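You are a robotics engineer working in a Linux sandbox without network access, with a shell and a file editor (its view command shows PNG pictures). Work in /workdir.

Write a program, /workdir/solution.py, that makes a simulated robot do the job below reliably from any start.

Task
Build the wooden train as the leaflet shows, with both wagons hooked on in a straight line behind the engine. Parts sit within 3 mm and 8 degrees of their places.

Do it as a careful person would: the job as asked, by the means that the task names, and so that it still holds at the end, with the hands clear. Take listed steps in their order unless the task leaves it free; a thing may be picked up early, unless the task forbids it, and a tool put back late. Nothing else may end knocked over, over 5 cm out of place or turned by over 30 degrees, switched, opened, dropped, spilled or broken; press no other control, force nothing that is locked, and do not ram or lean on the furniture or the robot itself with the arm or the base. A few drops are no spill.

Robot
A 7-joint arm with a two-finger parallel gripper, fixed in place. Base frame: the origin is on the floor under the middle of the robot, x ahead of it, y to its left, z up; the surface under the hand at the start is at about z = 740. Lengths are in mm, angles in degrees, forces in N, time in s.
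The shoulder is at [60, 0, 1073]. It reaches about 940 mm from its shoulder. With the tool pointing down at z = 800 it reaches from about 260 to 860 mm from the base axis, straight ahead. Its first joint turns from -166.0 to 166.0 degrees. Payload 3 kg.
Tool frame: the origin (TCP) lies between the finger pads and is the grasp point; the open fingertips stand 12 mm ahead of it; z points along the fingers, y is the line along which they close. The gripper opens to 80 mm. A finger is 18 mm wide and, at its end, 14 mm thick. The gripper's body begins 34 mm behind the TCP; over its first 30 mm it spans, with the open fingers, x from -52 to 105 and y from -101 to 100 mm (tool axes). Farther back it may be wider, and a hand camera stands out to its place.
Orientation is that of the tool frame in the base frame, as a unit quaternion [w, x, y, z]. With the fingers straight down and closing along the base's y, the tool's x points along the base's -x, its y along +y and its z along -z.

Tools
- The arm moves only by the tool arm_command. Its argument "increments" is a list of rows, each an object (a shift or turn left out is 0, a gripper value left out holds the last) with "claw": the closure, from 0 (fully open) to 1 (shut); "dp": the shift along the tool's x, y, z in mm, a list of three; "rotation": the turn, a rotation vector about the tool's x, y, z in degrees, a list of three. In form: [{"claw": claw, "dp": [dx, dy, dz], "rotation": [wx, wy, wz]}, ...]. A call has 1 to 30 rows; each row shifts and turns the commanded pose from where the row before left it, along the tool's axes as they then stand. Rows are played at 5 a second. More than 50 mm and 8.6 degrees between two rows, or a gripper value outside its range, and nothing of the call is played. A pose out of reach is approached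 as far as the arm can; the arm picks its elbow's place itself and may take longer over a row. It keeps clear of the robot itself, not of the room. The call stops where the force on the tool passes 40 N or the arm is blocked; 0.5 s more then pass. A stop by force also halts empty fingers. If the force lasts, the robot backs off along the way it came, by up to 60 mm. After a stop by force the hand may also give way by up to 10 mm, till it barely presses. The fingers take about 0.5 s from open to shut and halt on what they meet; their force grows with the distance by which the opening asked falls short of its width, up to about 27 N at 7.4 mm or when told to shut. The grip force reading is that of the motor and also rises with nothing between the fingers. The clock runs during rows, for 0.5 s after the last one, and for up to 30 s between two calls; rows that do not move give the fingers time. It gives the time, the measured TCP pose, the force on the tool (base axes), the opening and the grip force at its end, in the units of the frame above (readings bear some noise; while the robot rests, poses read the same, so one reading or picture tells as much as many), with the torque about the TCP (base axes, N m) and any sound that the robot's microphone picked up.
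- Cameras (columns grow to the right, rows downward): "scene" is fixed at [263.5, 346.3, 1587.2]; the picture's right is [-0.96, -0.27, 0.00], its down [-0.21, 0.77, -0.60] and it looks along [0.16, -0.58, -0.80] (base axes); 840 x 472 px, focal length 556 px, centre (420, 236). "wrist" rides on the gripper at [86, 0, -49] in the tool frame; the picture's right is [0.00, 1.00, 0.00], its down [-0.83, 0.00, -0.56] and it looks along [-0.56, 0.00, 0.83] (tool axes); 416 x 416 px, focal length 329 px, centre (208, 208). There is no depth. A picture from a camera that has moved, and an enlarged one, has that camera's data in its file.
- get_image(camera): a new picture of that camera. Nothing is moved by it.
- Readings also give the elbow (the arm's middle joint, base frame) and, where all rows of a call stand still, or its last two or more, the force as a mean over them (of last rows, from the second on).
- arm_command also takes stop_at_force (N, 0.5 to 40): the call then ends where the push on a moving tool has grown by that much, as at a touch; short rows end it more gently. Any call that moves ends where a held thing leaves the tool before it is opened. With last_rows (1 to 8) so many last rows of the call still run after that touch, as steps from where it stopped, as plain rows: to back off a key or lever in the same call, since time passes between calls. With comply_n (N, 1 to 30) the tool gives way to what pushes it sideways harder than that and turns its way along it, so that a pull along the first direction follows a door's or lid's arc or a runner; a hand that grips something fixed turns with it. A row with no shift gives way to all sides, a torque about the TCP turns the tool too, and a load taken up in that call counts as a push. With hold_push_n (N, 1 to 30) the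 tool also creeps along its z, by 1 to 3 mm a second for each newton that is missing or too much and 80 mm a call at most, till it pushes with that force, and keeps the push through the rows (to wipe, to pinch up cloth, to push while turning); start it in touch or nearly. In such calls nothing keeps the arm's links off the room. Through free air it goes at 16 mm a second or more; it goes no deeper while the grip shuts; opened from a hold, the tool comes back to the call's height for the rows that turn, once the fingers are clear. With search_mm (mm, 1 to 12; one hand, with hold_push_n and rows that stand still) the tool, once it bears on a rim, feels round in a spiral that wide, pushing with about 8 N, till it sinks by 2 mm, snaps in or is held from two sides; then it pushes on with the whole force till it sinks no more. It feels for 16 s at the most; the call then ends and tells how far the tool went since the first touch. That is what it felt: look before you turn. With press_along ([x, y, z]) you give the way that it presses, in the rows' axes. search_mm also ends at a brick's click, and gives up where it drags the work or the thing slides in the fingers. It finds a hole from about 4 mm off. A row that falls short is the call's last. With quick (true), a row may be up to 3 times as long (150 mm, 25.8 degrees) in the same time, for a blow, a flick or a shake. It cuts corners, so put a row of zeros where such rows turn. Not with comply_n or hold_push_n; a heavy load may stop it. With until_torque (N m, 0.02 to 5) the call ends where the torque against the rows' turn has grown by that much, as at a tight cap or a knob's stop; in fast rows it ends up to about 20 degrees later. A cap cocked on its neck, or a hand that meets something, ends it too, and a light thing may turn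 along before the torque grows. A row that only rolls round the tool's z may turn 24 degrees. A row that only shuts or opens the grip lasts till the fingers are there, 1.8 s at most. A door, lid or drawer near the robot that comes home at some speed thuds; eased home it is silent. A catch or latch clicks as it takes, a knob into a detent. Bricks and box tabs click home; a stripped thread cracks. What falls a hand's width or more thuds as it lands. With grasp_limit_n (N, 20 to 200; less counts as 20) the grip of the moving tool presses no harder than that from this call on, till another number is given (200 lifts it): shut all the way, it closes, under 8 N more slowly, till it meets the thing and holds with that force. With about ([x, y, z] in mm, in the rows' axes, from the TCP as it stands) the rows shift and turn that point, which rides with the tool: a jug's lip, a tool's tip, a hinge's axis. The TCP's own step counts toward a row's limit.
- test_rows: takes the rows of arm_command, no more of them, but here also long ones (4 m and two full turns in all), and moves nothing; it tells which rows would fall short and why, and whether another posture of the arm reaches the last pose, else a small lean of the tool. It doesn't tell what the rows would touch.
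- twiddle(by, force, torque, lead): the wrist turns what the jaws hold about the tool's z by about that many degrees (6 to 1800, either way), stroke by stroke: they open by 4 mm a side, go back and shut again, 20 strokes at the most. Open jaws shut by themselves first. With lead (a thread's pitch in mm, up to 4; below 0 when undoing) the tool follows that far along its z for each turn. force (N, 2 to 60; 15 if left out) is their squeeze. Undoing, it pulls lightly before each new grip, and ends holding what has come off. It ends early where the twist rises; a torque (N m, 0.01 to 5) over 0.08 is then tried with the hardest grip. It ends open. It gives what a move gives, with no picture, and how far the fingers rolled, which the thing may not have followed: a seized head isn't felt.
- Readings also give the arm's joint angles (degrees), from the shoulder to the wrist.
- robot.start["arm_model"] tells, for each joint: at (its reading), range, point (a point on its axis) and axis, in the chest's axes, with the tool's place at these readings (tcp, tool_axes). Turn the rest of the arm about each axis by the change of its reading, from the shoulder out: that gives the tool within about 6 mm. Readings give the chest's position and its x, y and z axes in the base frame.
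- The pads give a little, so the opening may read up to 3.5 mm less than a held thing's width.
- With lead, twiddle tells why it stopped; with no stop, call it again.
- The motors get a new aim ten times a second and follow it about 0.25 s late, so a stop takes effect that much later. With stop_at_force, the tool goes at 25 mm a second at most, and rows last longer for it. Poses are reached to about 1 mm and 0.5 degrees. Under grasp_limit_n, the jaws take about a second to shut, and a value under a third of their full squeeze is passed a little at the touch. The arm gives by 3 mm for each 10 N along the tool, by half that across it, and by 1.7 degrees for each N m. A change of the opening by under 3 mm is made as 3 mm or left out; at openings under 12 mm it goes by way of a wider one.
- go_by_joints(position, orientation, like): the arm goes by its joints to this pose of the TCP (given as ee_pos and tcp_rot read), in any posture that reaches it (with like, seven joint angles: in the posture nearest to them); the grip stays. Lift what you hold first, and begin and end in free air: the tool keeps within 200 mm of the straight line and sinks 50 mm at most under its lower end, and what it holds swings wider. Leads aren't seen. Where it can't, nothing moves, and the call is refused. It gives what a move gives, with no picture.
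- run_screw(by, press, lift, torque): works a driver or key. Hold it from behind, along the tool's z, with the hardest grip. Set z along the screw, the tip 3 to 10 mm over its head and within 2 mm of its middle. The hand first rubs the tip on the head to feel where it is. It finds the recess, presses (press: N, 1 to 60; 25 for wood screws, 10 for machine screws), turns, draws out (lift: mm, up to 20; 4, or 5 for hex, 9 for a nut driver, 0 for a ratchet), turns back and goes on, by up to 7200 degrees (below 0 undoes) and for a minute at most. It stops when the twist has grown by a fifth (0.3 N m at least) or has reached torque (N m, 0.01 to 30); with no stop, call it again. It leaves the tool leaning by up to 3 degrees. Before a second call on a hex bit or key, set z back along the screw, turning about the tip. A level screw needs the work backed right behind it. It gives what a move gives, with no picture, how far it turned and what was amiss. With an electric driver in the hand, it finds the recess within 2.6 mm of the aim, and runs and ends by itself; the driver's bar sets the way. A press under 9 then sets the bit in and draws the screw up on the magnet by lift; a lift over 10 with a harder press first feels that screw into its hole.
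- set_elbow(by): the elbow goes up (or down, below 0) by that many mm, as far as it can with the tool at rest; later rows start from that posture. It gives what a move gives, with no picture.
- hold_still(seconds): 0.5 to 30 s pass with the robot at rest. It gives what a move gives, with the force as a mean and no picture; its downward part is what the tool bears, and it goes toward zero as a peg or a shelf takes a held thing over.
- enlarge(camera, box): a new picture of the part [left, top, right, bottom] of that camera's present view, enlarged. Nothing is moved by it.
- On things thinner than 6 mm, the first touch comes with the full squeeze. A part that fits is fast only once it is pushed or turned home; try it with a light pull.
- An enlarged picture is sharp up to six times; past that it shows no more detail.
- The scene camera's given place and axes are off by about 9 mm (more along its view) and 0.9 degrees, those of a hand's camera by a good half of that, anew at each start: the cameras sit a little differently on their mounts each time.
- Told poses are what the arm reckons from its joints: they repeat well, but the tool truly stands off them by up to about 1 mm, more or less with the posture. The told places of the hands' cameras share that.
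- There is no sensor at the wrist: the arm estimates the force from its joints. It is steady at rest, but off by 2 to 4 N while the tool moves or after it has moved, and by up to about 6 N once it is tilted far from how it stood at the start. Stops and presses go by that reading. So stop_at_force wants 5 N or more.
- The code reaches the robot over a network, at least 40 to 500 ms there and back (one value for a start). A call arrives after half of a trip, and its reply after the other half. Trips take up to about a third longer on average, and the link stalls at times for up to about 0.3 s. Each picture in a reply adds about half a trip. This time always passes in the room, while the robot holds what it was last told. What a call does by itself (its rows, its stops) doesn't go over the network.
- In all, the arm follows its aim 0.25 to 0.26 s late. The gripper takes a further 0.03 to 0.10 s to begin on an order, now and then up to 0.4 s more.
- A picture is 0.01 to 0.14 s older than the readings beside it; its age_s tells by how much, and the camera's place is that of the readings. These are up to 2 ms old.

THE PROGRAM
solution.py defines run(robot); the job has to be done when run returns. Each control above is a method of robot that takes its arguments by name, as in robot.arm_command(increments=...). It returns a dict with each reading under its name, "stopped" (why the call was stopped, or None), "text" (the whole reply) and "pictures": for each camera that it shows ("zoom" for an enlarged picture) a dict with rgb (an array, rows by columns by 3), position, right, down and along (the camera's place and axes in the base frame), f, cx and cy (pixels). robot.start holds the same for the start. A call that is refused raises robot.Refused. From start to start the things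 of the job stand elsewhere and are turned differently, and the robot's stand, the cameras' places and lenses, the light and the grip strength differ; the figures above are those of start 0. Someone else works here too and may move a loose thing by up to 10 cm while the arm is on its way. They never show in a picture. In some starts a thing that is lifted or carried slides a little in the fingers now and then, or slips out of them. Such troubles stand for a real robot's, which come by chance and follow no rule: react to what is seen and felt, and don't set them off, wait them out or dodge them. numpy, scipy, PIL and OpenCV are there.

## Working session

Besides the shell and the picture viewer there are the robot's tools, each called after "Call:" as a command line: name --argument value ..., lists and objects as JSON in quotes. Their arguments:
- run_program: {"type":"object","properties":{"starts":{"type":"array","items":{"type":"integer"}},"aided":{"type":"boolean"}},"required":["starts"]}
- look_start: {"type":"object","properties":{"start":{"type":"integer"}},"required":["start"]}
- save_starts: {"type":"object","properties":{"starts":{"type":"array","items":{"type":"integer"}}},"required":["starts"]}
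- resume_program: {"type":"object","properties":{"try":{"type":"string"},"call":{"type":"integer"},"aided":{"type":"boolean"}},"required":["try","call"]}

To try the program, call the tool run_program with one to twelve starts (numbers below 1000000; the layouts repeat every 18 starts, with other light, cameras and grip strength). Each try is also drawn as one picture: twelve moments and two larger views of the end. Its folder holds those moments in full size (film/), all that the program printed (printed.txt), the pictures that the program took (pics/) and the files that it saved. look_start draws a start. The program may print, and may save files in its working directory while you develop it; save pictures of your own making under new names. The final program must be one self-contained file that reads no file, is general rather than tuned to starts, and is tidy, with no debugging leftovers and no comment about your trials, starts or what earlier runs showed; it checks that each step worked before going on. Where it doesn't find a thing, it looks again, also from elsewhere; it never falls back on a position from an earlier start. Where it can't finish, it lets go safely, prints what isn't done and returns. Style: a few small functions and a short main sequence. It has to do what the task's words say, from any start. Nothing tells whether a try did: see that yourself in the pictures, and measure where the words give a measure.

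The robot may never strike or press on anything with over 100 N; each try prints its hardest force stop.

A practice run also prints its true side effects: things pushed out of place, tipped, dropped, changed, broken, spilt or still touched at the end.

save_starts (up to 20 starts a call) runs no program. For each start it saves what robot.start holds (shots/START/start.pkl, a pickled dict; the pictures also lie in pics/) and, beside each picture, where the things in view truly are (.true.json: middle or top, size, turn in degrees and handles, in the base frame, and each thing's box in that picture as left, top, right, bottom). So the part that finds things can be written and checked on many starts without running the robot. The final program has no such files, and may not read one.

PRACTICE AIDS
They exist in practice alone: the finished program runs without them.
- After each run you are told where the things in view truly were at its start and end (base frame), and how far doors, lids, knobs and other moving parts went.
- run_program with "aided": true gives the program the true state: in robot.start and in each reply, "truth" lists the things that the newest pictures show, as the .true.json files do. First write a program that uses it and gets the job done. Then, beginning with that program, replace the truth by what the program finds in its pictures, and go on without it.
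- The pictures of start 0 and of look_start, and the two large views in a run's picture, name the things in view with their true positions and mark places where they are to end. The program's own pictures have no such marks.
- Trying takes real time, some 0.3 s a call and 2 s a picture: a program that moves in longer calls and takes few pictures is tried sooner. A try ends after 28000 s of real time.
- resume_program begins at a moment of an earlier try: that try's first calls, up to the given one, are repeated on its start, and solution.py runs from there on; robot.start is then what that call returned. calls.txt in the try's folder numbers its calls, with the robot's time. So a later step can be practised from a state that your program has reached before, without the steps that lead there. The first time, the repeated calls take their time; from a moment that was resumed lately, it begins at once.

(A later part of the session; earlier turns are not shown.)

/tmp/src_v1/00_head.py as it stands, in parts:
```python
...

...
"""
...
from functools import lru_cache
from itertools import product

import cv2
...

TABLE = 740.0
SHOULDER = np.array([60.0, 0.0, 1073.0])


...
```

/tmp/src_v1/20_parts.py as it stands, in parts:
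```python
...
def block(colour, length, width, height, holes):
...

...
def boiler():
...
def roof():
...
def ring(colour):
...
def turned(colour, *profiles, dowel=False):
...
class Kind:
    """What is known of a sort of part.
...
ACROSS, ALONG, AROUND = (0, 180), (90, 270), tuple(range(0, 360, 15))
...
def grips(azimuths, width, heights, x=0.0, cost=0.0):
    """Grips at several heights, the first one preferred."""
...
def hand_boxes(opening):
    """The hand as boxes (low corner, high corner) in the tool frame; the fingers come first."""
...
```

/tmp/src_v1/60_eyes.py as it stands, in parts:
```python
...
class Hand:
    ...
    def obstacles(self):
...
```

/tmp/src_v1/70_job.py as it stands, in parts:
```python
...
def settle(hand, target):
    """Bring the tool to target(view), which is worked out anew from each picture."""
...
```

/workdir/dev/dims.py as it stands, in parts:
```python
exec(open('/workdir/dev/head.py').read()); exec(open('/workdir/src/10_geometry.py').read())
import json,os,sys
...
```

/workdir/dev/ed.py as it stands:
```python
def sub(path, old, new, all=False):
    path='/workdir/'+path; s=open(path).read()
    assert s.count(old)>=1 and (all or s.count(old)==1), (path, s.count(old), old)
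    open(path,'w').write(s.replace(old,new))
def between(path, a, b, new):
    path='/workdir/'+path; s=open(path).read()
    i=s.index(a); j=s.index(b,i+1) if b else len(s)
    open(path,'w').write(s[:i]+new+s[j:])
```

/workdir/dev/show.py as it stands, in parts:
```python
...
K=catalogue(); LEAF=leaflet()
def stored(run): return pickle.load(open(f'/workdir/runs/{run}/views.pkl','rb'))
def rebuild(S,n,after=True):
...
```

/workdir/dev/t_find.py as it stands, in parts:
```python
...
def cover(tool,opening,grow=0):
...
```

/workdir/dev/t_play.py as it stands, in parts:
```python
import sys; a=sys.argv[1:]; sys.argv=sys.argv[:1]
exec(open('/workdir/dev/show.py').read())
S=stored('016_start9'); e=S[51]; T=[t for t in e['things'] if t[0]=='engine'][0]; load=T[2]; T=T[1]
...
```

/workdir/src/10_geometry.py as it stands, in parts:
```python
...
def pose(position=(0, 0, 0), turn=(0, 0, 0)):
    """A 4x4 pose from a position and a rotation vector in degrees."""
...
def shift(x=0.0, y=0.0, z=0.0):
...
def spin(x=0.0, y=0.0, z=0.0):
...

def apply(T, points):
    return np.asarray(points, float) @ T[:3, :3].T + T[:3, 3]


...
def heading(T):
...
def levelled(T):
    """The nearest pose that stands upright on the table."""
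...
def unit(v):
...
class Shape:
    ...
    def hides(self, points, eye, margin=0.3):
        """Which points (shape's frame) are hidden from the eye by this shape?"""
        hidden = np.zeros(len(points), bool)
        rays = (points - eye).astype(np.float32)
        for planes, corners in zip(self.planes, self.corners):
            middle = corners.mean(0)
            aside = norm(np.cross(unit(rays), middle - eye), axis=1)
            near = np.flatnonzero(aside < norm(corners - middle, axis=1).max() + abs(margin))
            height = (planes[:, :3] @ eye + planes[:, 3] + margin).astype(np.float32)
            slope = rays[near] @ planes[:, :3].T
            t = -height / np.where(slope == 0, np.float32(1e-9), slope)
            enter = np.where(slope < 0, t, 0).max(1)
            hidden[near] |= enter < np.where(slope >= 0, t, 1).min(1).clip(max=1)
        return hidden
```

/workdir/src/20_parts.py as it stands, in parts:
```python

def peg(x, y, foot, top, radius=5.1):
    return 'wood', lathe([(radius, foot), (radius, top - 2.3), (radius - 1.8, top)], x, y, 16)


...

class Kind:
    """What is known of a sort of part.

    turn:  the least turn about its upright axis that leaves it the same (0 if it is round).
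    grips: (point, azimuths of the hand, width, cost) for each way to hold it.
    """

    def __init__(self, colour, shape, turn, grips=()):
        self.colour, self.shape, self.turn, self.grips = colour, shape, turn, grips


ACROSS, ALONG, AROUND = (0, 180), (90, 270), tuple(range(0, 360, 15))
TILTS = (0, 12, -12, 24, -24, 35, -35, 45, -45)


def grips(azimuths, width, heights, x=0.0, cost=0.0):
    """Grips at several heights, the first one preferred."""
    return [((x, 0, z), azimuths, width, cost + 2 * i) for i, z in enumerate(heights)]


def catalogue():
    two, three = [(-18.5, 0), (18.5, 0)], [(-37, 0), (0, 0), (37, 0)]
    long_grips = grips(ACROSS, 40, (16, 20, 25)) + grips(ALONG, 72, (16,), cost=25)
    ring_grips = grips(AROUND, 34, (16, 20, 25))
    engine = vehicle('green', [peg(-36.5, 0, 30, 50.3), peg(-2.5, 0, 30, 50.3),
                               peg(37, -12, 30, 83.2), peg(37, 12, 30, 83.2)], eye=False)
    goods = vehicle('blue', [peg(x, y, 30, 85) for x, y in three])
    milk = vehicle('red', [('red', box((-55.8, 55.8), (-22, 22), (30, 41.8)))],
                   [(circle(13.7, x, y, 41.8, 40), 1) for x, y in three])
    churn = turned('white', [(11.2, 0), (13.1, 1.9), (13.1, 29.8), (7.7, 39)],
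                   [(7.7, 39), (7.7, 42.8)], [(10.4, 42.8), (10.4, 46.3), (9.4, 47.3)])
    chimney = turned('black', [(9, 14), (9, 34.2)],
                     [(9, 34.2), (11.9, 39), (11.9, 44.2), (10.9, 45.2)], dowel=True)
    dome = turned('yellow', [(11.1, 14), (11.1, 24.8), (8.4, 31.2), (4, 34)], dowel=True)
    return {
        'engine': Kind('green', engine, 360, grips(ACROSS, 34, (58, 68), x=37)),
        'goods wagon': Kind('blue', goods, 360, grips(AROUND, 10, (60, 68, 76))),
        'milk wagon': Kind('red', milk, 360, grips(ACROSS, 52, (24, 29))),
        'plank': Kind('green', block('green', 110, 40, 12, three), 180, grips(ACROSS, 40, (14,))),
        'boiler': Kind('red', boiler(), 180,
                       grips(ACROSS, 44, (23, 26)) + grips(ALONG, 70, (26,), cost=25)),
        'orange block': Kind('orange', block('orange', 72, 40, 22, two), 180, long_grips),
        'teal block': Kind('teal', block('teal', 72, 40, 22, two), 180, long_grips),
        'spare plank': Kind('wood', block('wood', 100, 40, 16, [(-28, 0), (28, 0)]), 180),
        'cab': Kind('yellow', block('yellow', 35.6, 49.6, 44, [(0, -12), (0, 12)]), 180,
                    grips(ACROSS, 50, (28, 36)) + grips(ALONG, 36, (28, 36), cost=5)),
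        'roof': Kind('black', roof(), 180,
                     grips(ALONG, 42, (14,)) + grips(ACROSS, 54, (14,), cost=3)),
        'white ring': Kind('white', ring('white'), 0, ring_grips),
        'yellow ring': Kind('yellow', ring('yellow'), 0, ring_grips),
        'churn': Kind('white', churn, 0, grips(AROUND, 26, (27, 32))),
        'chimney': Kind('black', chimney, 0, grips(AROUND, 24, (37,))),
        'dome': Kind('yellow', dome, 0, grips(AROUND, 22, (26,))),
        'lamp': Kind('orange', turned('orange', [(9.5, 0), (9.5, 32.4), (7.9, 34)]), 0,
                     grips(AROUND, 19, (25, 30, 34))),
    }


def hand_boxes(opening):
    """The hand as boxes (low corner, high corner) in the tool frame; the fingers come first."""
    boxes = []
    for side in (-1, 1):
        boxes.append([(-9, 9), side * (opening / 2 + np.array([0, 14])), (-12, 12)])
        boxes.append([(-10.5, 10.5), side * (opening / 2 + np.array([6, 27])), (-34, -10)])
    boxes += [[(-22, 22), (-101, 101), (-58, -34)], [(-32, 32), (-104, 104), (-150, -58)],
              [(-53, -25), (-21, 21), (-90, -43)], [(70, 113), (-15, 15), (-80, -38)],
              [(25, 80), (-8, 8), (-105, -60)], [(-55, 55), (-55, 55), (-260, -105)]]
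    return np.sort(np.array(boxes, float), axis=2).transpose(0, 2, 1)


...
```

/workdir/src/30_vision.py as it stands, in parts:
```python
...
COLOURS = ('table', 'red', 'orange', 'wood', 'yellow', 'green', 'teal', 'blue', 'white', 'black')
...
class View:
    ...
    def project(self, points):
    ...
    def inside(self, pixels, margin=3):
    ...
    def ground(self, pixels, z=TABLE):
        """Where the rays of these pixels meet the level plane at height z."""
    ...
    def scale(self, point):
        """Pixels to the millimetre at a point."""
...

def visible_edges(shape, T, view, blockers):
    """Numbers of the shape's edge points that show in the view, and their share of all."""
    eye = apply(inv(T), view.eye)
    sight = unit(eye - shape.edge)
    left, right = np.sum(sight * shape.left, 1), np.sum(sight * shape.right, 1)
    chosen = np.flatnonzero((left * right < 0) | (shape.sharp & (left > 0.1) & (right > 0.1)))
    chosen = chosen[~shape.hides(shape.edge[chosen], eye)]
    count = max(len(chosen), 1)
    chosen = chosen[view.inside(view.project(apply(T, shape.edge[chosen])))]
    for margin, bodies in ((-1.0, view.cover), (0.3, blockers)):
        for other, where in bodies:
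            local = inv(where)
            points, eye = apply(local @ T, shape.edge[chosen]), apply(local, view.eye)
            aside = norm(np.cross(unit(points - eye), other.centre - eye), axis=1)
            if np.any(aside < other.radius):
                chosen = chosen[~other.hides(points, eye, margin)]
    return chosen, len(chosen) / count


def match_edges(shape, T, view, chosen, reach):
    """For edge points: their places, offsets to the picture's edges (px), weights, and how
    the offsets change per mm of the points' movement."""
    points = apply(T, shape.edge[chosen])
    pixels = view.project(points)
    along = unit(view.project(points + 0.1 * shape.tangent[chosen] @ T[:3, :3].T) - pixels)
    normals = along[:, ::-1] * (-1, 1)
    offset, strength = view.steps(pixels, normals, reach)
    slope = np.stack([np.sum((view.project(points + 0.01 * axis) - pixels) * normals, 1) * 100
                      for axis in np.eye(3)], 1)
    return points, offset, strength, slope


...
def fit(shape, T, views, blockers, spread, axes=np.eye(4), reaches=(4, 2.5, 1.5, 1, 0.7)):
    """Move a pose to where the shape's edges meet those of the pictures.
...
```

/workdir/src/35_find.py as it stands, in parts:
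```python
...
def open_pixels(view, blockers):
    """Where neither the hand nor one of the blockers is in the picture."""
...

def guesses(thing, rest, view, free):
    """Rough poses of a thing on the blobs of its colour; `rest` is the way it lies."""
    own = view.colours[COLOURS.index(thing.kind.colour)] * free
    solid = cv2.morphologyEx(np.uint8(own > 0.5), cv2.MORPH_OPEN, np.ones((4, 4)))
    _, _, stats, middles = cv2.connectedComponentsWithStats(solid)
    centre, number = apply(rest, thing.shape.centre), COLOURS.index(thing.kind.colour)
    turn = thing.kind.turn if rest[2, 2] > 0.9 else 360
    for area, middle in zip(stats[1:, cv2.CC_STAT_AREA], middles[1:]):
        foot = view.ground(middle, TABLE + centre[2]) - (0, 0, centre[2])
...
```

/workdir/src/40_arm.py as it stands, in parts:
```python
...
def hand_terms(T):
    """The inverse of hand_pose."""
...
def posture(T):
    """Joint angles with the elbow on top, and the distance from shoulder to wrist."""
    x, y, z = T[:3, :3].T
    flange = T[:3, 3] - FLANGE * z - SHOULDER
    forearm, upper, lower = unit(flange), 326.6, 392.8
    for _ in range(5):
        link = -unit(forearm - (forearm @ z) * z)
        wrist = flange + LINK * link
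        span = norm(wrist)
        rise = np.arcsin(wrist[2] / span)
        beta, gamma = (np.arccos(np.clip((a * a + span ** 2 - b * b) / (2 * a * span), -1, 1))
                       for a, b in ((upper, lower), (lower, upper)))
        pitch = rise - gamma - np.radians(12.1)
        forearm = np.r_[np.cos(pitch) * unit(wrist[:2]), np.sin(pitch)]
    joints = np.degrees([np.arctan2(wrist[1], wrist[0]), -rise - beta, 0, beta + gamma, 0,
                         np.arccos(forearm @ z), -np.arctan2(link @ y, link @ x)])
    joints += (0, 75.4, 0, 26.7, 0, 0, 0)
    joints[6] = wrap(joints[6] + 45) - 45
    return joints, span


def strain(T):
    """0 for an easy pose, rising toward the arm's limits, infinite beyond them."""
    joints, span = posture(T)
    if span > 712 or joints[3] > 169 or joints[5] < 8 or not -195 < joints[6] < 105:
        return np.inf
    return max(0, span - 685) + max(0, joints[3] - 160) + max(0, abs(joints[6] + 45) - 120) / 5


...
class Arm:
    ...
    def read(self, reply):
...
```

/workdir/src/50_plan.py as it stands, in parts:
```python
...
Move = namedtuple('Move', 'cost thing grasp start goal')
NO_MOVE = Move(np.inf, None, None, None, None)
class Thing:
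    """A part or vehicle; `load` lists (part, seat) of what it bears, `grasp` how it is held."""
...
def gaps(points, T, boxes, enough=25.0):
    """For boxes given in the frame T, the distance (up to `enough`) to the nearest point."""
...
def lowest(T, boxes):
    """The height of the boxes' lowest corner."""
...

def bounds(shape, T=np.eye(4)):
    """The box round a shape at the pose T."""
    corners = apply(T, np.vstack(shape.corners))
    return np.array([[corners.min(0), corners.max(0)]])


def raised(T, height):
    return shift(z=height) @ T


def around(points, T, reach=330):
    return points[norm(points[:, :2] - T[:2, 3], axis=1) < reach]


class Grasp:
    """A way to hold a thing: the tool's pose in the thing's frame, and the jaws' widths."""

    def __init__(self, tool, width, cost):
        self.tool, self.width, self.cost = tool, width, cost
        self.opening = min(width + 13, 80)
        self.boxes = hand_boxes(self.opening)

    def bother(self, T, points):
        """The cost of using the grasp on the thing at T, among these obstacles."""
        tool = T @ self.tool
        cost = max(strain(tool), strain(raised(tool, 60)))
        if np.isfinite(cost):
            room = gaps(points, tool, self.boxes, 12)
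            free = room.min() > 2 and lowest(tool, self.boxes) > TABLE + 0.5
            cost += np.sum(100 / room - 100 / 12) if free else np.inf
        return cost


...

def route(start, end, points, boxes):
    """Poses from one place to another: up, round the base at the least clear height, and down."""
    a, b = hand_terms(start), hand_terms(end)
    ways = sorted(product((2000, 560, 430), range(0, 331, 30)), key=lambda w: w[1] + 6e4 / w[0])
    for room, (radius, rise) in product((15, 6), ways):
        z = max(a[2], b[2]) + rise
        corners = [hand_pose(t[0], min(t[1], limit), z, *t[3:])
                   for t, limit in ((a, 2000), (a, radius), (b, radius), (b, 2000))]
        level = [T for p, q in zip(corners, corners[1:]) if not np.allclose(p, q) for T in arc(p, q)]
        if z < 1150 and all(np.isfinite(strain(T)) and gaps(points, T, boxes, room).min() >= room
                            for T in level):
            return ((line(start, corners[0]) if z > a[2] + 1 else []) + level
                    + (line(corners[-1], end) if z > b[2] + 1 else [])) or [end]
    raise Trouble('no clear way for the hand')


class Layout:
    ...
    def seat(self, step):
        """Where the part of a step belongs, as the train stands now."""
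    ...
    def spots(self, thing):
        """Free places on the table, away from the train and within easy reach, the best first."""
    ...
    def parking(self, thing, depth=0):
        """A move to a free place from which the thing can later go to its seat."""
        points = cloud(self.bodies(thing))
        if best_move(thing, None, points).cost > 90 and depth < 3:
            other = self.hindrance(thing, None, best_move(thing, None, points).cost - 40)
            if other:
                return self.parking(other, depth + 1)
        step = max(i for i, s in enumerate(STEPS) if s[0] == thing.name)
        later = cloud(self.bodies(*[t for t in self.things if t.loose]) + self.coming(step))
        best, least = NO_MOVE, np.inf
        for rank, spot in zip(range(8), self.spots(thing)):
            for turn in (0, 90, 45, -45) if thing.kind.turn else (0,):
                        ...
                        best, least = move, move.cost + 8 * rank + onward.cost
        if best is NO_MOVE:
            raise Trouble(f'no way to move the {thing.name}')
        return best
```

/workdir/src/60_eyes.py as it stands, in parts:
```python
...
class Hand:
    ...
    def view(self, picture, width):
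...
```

```bash
cd /workdir; cp -r src dev/src_0; cat > dev/e1.py <<'EOF'
exec(open('/workdir/dev/ed.py').read())
P='src/20_parts.py'
between(P,'class Kind:','ACROSS, ALONG','''class Kind:
    """What is known of a sort of part.

    turn:   the least turn about its upright axis that leaves it the same (0 if it is round).
    grips:  (point, azimuths of the hand, width, cost) for each way to hold it upright.
    falls:  the turns that give the other ways in which it can rest on the table.
    pivots: the heights on its axis at which it can be held when it has fallen.
    lean:   how far it may lean when it is let go, and still settle.
    """

    def __init__(self, colour, shape, turn, grips=(), falls=(), pivots=(), lean=14):
        self.colour, self.shape, self.turn, self.grips = colour, shape, turn, grips
        self.pivots, self.lean = pivots, lean
        self.rests = [np.eye(4)] + [landed(shape, spin(*fall)) for fall in falls]

    def rest(self, T):
        """The number of the rest that a pose is nearest to."""
        return int(np.argmax([rest[2, :3] @ T[2, :3] for rest in self.rests]))

    def grounded(self, T):
        """The nearest pose that rests on the table."""
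        rest = self.rests[self.rest(T)]
        return levelled(T @ inv(rest)) @ rest


''')
sub(P,'''TILTS = (0,''','''ON_SIDE, ON_END, OVER = (90, 0, 0), (0, 90, 0), (180, 0, 0)
TILTS = (0,''')
between(P,'    long_grips =','    engine = vehicle','''    as_block = (180, grips(ACROSS, 40, (16, 20, 25)) + grips(ALONG, 72, (16,), cost=25),
                [ON_SIDE, ON_END], [11])
    as_ring = 0, grips(AROUND, 34, (16, 20, 25)), [ON_END], [11]
''')
between(P,"        'boiler': Kind(","def hand_boxes",'''        'boiler': Kind('red', boiler(), 180,
                       grips(ACROSS, 44, (23, 26)) + grips(ALONG, 70, (26,), cost=25),
                       [ON_END, OVER, (110, 0, 0)], [18]),
        'orange block': Kind('orange', block('orange', 72, 40, 22, two), *as_block),
        'teal block': Kind('teal', block('teal', 72, 40, 22, two), *as_block),
        'spare plank': Kind('wood', block('wood', 100, 40, 16, [(-28, 0), (28, 0)]), 180),
        'cab': Kind('yellow', block('yellow', 35.6, 49.6, 44, [(0, -12), (0, 12)]), 180,
                    grips(ACROSS, 50, (28, 36)) + grips(ALONG, 36, (28, 36), cost=5),
                    [ON_SIDE, ON_END], [22, 32]),
        'roof': Kind('black', roof(), 180,
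                     grips(ALONG, 42, (14,)) + grips(ACROSS, 54, (14,), cost=3),
                     [ON_END, OVER], [2, 6], 6),
        'white ring': Kind('white', ring('white'), *as_ring),
        'yellow ring': Kind('yellow', ring('yellow'), *as_ring),
        'churn': Kind('white', churn, 0, grips(AROUND, 26, (27, 32)), [ON_END], [20, 27]),
        'chimney': Kind('black', chimney, 0, grips(AROUND, 24, (37,)),
                        [(0, 83.4, 0), OVER], [39], 3),
        'dome': Kind('yellow', dome, 0, grips(AROUND, 22, (26,)), [ON_END], [21, 26], 6),
        'lamp': Kind('orange', turned('orange', [(9.5, 0), (9.5, 32.4), (7.9, 34)]), 0,
                     grips(AROUND, 19, (25, 30, 34)), [ON_END], [20, 28]),
    }


''')
sub(P,'[(70, 113), (-15, 15), (-80, -38)]','[(70, 110), (-15, 15), (-80, -33)]')
sub(P,"[(-53, -25), (-21, 21), (-90, -43)]","[(-53, -25), (-21, 21), (-90, -44)]")
sub(P,'''def peg(x''','''def bounds(shape, T=np.eye(4)):
    """The box round a shape at the pose T."""
    corners = apply(T, np.vstack(shape.corners))
    return np.array([[corners.min(0), corners.max(0)]])


def landed(shape, T):
    """The pose T, raised or lowered till the shape's lowest corner is at height 0."""
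    return raised(T, -bounds(shape, T)[0, 0, 2])


def peg(x''') if 'def peg(x' in open('/workdir/'+P).read() else sub('src/10_geometry.py','''    return hidden
''','''    return hidden
''')
G='src/10_geometry.py'
sub(G,'''def apply(T, points):''','''def raised(T, height):
    return shift(z=height) @ T


def apply(T, points):''')
L='src/50_plan.py'
between(L,'def bounds(shape','def around(','')
between(L,'class Grasp:','def route(','''def room(points, T, boxes, enough):
    """Like gaps, for the hand's boxes and the arm's wrist."""
    wrist = apply(inv(T), SHOULDER + posture(T)[1]) + np.array([[[-55] * 3, [55] * 3]])
    return gaps(points, T, np.vstack([boxes, wrist]), enough)


class Grasp:
    """A way to hold a thing: the tool's pose in the thing's frame, and the jaws' widths."""

    def __init__(self, tool, width, cost):
        self.tool, self.width, self.cost = tool, width, cost
        self.opening = min(width + 13, 80)
        self.boxes = hand_boxes(self.opening)

    def bother(self, T, points):
        """The cost of using the grasp on the thing at T, among these obstacles."""
        tool = T @ self.tool
        if lowest(tool, self.boxes) < TABLE + (0.5 if tool[2, 2] < -0.99 else 1.5):
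            return np.inf
        cost = max(strain(tool), strain(raised(tool, 60)))
        if np.isfinite(cost):
            free = room(points, tool, self.boxes, 12)
            cost += np.sum(100 / free - 100 / 12) if free.min() > 2 else np.inf
        return cost


def grip_poses(kind, rest):
    """Tool poses for holding a thing that lies in a rest, with their widths and costs."""
    if rest == 0:
        for (point, azimuths, width, cost), tilt in product(kind.grips, TILTS):
            for azimuth in azimuths if kind.turn else (0,):
                yield pose(point, (0, 0, azimuth)) @ spin(y=180 + tilt), width, cost + abs(tilt)
        return
    up = kind.rests[rest][2, :3]
    for azimuth, width in {(a, grip[2]) for grip in kind.grips for a in grip[1]}:
        if abs(spin(z=azimuth)[:3, 1] @ up) < 0.05:
            for z, tilt in product(kind.pivots, range(-180, 180, 3)):
                tool = pose((0, 0, z), (0, 0, azimuth)) @ spin(y=180 + tilt) @ shift(z=-4)
                lean = np.degrees(np.arccos(np.clip(-tool[:3, 2] @ up, -1, 1)))
                if lean < 60:
                    yield tool, width, (lean + abs(tilt) + z - kind.pivots[0]) / 2


@lru_cache(maxsize=None)
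def grasps(kind, shape, rest):
    """The ways to hold a thing that lies in a rest, with the hand clear of it and of the table."""
    found, lying = [], kind.rests[rest]
    for grasp in (Grasp(*entry) for entry in grip_poses(kind, rest)):
        lack = max(0, 2 - lowest(lying @ grasp.tool, grasp.boxes))
        grasp.tool = shift(*lack * lying[2, :3]) @ grasp.tool
        if lack < 4 and gaps(shape.skin, grasp.tool, grasp.boxes, 2).min() > 1.5:
            found.append(grasp)
    return found


def alike(kind, T):
    """The turns of a pose about the vertical that make no difference to a thing."""
    return [pose(T[:3, 3], (0, 0, turn)) @ shift(*-T[:3, 3]) @ T
            for turn in range(0, 360, kind.turn or 15)]


def best_move(thing, goal, points):
    """The cheapest way to move a thing to a goal among obstacles; with no goal, to pick it up."""
    kind = thing.kind
    if thing.grasp:
        goals = alike(kind, thing.pose if goal is None else goal)
        costs = [0 if goal is None else thing.grasp.bother(T, points) for T in goals]
        return Move(min(costs), thing, thing.grasp, thing.pose, goals[np.argmin(costs)])
    rest, here, best = kind.rest(thing.pose), around(points, thing.pose), NO_MOVE
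    starts = [thing.pose] if kind.turn or rest else alike(kind, thing.pose)
    goals, there = (starts, None) if goal is None else (alike(kind, goal), around(points, goal))
    for grasp in sorted(grasps(kind, thing.shape, rest), key=lambda grasp: grasp.cost):
        if grasp.cost >= best.cost or lowest(goals[0] @ grasp.tool, grasp.boxes) < TABLE:
            continue
        costs = np.array([[grasp.cost + grasp.bother(T, here)] for T in starts])
        if goal is not None and costs.min() < best.cost:
            first, last = ([hand_terms(T @ grasp.tool)[3] for T in Ts] for Ts in (starts, goals))
            costs = costs + [grasp.bother(T, there) for T in goals]
            costs += np.abs(np.subtract.outer(first, last)) / 60
        i, j = np.unravel_index(costs.argmin(), costs.shape)
        if costs[i, j] < best.cost:
            best = Move(costs[i, j], thing, grasp, starts[i], goals[j])
    return best


def stances(thing):
    """Ways to let go of a thing over the origin, with their costs; upright is best.

    Where the hand can't turn a fallen thing all the way, it may be let go a little short.
    """
    kind, up = thing.kind, thing.pose[2, :3]
    for rest in kind.rests[:1 if up[2] > 0.9 else None]:
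        axis, cost = np.cross(rest[2, :3], up), 200 * (1 - rest[2, 2]) ** 2
        for share in (0, 0.5, 1) if norm(axis) > 0.5 else (0,):
            leaning = rest @ spin(*-share * kind.lean * unit(axis))
            yield cost + 20 * share, landed(thing.shape, leaning)


''')
sub(L,"    for room, (radius, rise) in product((15, 6), ways):","    for least, (radius, rise) in product((15, 6), ways):")
sub(L,"gaps(points, T, boxes, room).min() >= room\n","room(points, T, boxes, least).min() >= least\n")
between(L,"        best, least = NO_MOVE, np.inf\n        for rank","        if best is NO_MOVE:",'''        best, least, spots = NO_MOVE, np.inf, list(islice(self.spots(thing), 8))
        for (toll, stance), (rank, spot) in product(stances(thing), enumerate(spots)):
            for turn in (0, 90, 45, -45) if thing.kind.turn else (0,):
                if toll + 8 * rank < least:
                    goal = pose((*spot, TABLE), (0, 0, heading(self.seat(step)) + turn)) @ stance
                    move = best_move(thing, goal, points)
                    cost = toll + 8 * rank + move.cost
                    if cost < least and stance[2, 2] > 0.9:
                        parked = Thing(thing.name, thing.kind, thing.kind.grounded(goal))
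                        cost += min(150, best_move(parked, self.seat(step), later).cost)
                    if cost < least:
                        best, least = move, cost
''')
sub('src/00_head.py','import product','import islice, product')
A='src/40_arm.py'
sub(A,'and the distance from shoulder to wrist.','and the wrist\'s place as seen from the shoulder.')
sub(A,'    return joints, span\n','    return joints, wrist\n')
sub(A,'''    joints, span = posture(T)
    if span > 712 or joints[3] > 169 or joints[5] < 8 or not -195 < joints[6] < 105:
''','''    joints, wrist = posture(T)
    span = norm(wrist)
    if span > 712 or joints[3] > 169 or joints[5] < 8 or not -195 < joints[6] < 105 or T[2, 2] > -0.4:
''')
EOF
python3 dev/e1.py; grep -n "def peg\|def bounds\|def landed" src/*.py; cat dev/load.py
```

```text
src/20_parts.py:3:def bounds(shape, T=np.eye(4)):
src/20_parts.py:9:def landed(shape, T):
src/20_parts.py:14:def peg(x, y, foot, top, radius=5.1):
import glob,pickle,json,time,sys,os
for f in sorted(glob.glob('/workdir/src/*.py')): exec(compile(open(f).read(),f,'exec'))
NAMES={'toy engine':'engine','red boiler block':'boiler','black chimney':'chimney','yellow steam dome':'dome','yellow cab block':'cab','black cab roof':'roof','goods wagon':'goods wagon','orange long block':'orange block','white round block':'white ring','teal long block':'teal block','yellow round block':'yellow ring','green plank':'plank','milk wagon':'milk wagon','toy milk churn':'churn','orange tail lamp':'lamp'}
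def true_pose(t): return pose((*t['centre'][:2],740),(0,0,t['yaw']))@shift({'toy engine':-14.5}.get(t['name'],0))
def overlay(view,bodies,k=1,blockers=True):
    im=cv2.resize(view.image[...,::-1].astype('u1'),None,fx=k,fy=k,interpolation=cv2.INTER_CUBIC)
    for i,(sh,T) in enumerate(bodies):
        ch,_=visible_edges(sh,T,view,[b for j,b in enumerate(bodies) if j!=i and blockers])
        for p in view.project(apply(T,sh.edge[ch])): cv2.circle(im,tuple(((p+0.5)*k*16-8).astype(int)),10,(255,0,255),-1,cv2.LINE_AA,4)
    return im
def montage(ims,cols,name):
    ims=list(ims)+[np.zeros_like(ims[0])]*(-len(ims)%cols)
    cv2.imwrite(name,np.vstack([np.hstack(ims[i:i+cols]) for i in range(0,len(ims),cols)]))
PAL=np.array([(128,128,128),(0,0,255),(0,128,255),(100,170,220),(0,255,255),(0,200,0),(200,200,0),(255,0,0),(255,255,255),(0,0,0)],'f4')
def show_colours(v):
    c=v.colours.copy(); c[3]*=0.9; c[0]*=0.9
    k=c.argmax(0); m=c.max(0)[...,None]
    return (PAL[k]*m+(1-m)*np.array([160,60,160])).astype('u1')
def survey_data(n): return pickle.load(open(f'/workdir/runs/008_start{n}/data.pkl','rb'))
def draw_layout(L,extra=(),S=0.6,tools=()):
    c=L.area.points.mean(0); im=np.full((600,700,3),170,'u1')
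    px=lambda p:np.c_[350-(p[:,1]-c[1])*S,300-(p[:,0]-c[0])*S].round().astype('i4')
    cv2.polylines(im,[px(L.area.points[L.area.vertices])],True,(0,0,0),1)
    for sh,T in L.bodies():
        for col,cs in sorted(zip(sh.colours,sh.corners),key=lambda x:x[1][:,2].max()): cv2.fillConvexPoly(im,cv2.convexHull(px(apply(T,cs))),PAL[COLOURS.index(col)].tolist())
    for sh,T in extra:
        for cs in sh.corners: cv2.polylines(im,[cv2.convexHull(px(apply(T,cs)))],True,(255,0,255),1)
    for T,bx in tools:
        for b in bx[:8]: cv2.polylines(im,[cv2.convexHull(px(apply(T,box(*b.T))))],True,(0,80,0),1)
    return im
```

```bash
cd /workdir; cat > dev/e2.py <<'EOF'
exec(open('/workdir/dev/ed.py').read())
L='src/50_plan.py'
between(L,'class Grasp:','def grip_poses','''class Grasp:
    """A way to hold a thing: the tool's pose in the thing's frame, and the jaws' widths."""

    def __init__(self, tool, width, cost=0.0):
        self.tool, self.width, self.cost = tool, width, cost
        self.opening = min(width + 13, 80)
        self.boxes = hand_boxes(self.opening)

    def bother(self, T, points, margin=1.5):
        """The cost of using the grasp on the thing at T, among these obstacles."""
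        tool = T @ self.tool
        if lowest(tool, self.boxes) < TABLE + 2 * margin - 1.5:
            return np.inf
        cost = max(strain(tool), strain(raised(tool, 60)))
        if np.isfinite(cost):
            free = room(points, tool, self.boxes, 12)
            cost += np.sum(100 / free - 100 / 12) if free.min() > margin + 0.5 else np.inf
        return cost


''')
sub(L,"thing.grasp.bother(T, points) for T in goals]","thing.grasp.bother(T, points, 0) for T in goals]")
sub(L,'''    starts = [thing.pose] if kind.turn or rest else alike(kind, thing.pose)
''','''    starts = alike(kind, kind.grounded(thing.pose))[:1 if kind.turn or rest else None]
''')
V='src/30_vision.py'
between(V,'def visible_edges','def match_edges','''def in_sight(points, shape, T, view, blockers):
    """Numbers of those of a shape's points that show in the view, and their share of all that
    the shape itself doesn't hide."""
    chosen = np.flatnonzero(~shape.hides(points, apply(inv(T), view.eye)))
    count = max(len(chosen), 1)
    chosen = chosen[view.inside(view.project(apply(T, points[chosen])))]
    for margin, bodies in ((-1.0, view.cover), (0.3, blockers)):
        for other, where in bodies:
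            local, eye = apply(inv(where) @ T, points[chosen]), apply(inv(where), view.eye)
            aside = norm(np.cross(unit(local - eye), other.centre - eye), axis=1)
            if np.any(aside < other.radius):
                chosen = chosen[~other.hides(local, eye, margin)]
    return chosen, len(chosen) / count


def visible_edges(shape, T, view, blockers):
    """Like in_sight, for the points of the shape's outline and sharp edges."""
    sight = unit(apply(inv(T), view.eye) - shape.edge)
    left, right = np.sum(sight * shape.left, 1), np.sum(sight * shape.right, 1)
    edges = np.flatnonzero((left * right < 0) | (shape.sharp & (left > 0.1) & (right > 0.1)))
    chosen, share = in_sight(shape.edge[edges], shape, T, view, blockers)
    return edges[chosen], share


''')
F='src/35_find.py'
sub(F,'''def guesses(''','''def presence(part, T, view, blockers):
    """How well a part's colour and edges show in a seat (0 to 1 each); None if it is hidden."""
    chosen, share = in_sight(part.shape.skin, part.shape, T, view, blockers)
    if share < 0.2:
        return None
    there, support, _ = fit(part.shape, T, [view], blockers, (1, 1, 1, 4, 4, 1),
                            reaches=(4, 3, 2, 1.2, 1))
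    pixels = view.project(apply(there, part.shape.skin[chosen])).clip(0, view.size - 1)
    colour = view.colours[(COLOURS.index(part.kind.colour), *pixels.round().astype(int).T[::-1])]
    away = norm(apply(there, part.shape.centre) - apply(T, part.shape.centre))
    return colour.mean(), support * (away < 4 and there[:3, 2] @ T[:3, 2] > np.cos(np.radians(12)))


def strangers(view, blockers):
    """Places on the table where the view shows a painted thing that is none of the blockers."""
    free = cv2.erode(np.uint8(open_pixels(view, blockers)), np.ones((21, 21)))
    paints = [i for i, colour in enumerate(COLOURS) if colour not in ('table', 'wood')]
    solid = cv2.morphologyEx((view.colours[paints].max(0) > 0.8) * free, cv2.MORPH_OPEN, np.ones((9, 9)))
    _, _, stats, middles = cv2.connectedComponentsWithStats(solid)
    return [place for place, area in zip(view.ground(middles[1:], TABLE + 10), stats[1:, cv2.CC_STAT_AREA])
            if area > 150 * view.scale(place) ** 2]


def guesses(''')
EOF
python3 dev/e2.py; cat > dev/t_seat.py <<'EOF'
__name__='x'; exec(open('/workdir/dev/show.py').read())
for run in sys.argv[1:]:
    S=stored(run); print(run,len(S)); st=[]; res={}
    for n in range(16,len(S)):
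        v,B,H,e=rebuild(S,n); nx=S[n]
        if H: v.cover.append(H)
        if v.eye[2]>1000: continue
        fix=[(LEAF,nx['fix'][-1])]
        s=[p for p in strangers(v,B+fix) if norm(p[:2]-v.tool[:2,3])<200]
        if s: st.append((n,e['held'],[(p[:2].round().tolist(),COLOURS[v.colours[:,int(v.project(p)[1]),int(v.project(p)[0])].argmax()]) for p in s]))
        for name,T,load in nx['things']:
            for p,seat in load:
                if p==e['held']: continue
                Tp=T@seat; others=[b for b in B if not np.allclose(b[1],Tp)]
                r=presence(Thing(p,K[p]),Tp,v,others)
                if r: res.setdefault(p,[]).append(f'{n}:{r[0]:.1f}/{r[1]:.1f}'.replace('0.','.'))
    print(' strangers',st)
    for p in res: print(' ',p,' '.join(x for x in res[p] if p in('dome','chimney') or float(x.split(':')[1].split('/')[0])<.6 or float(x.split('/')[1])<.55),f'({len(res[p])})')
EOF
python3 dev/t_seat.py 012_start9 016_start1 016_start3 016_start9
```

```text
012_start9 118
 strangers [(16, None, [([781.0, -107.0], 'black'), ([548.0, -75.0], 'black'), ([793.0, 26.0], 'teal')]), (18, None, [([343.0, 7.0], 'black')]), (19, None, [([354.0, 4.0], 'black')]), (20, 'boiler', [([353.0, 4.0], 'black')]), (55, 'chimney', [([905.0, 33.0], 'white')]), (75, None, [([668.0, -99.0], 'black')]), (77, 'white ring', [([672.0, -99.0], 'black')]), (89, None, [([706.0, -37.0], 'black')]), (90, None, [([712.0, -28.0], 'black')]), (91, 'teal block', [([708.0, -36.0], 'black')])]
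  boiler 74:.5/.9 (18)
  cab  (19)
  roof 85:.7/.4 88:.8/.3 95:.8/.3 102:.9/.3 (14)
  dome 50:.6/1.0 56:.7/1.0 57:.6/1.0 58:.7/1.0 59:.6/1.0 74:.5/1.0 85:.7/.6 88:.6/.8 95:.6/.6 102:.6/.7 (10)
  chimney 59:.6/.6 74:.7/.4 88:.6/.3 (3)
  orange block 87:.5/1.0 88:.4/1.0 (10)
  white ring  (10)
  yellow ring  (3)
  teal block  (5)
  plank  (1)
016_start1 153
 strangers [(16, None, [([678.0, -170.0], 'wood'), ([671.0, -35.0], 'orange')]), (26, None, [([692.0, -184.0], 'wood')])]
  boiler  (14)
  cab  (10)
  roof  (9)
  dome 50:.6/1.0 54:.5/1.0 55:.6/1.0 56:.7/1.0 57:.6/1.0 (5)
016_start3 77
 strangers [(16, None, [([255.0, 379.0], 'orange')]), (18, None, [([90.0, 338.0], 'black')]), (32, None, [([402.0, 183.0], 'black'), ([373.0, 403.0], 'black')]), (56, None, [([382.0, 509.0], 'black')])]
  boiler  (11)
  cab  (9)
  roof  (9)
  dome 49:.6/1.0 53:.6/1.0 54:.7/1.0 55:.7/1.0 (4)
  chimney 56:.0/.1 (1)
016_start9 181
 strangers [(16, None, [([781.0, -106.0], 'black'), ([548.0, -75.0], 'black'), ([793.0, 27.0], 'teal')]), (18, None, [([344.0, 7.0], 'black')]), (19, None, [([354.0, 4.0], 'black')]), (20, 'boiler', [([353.0, 4.0], 'black')])]
  boiler  (14)
  cab  (10)
  roof  (9)
  dome 45:.6/1.0 50:.6/1.0 51:.6/1.0 52:.7/1.0 (4)
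  chimney 53:.0/.1 (1)
```

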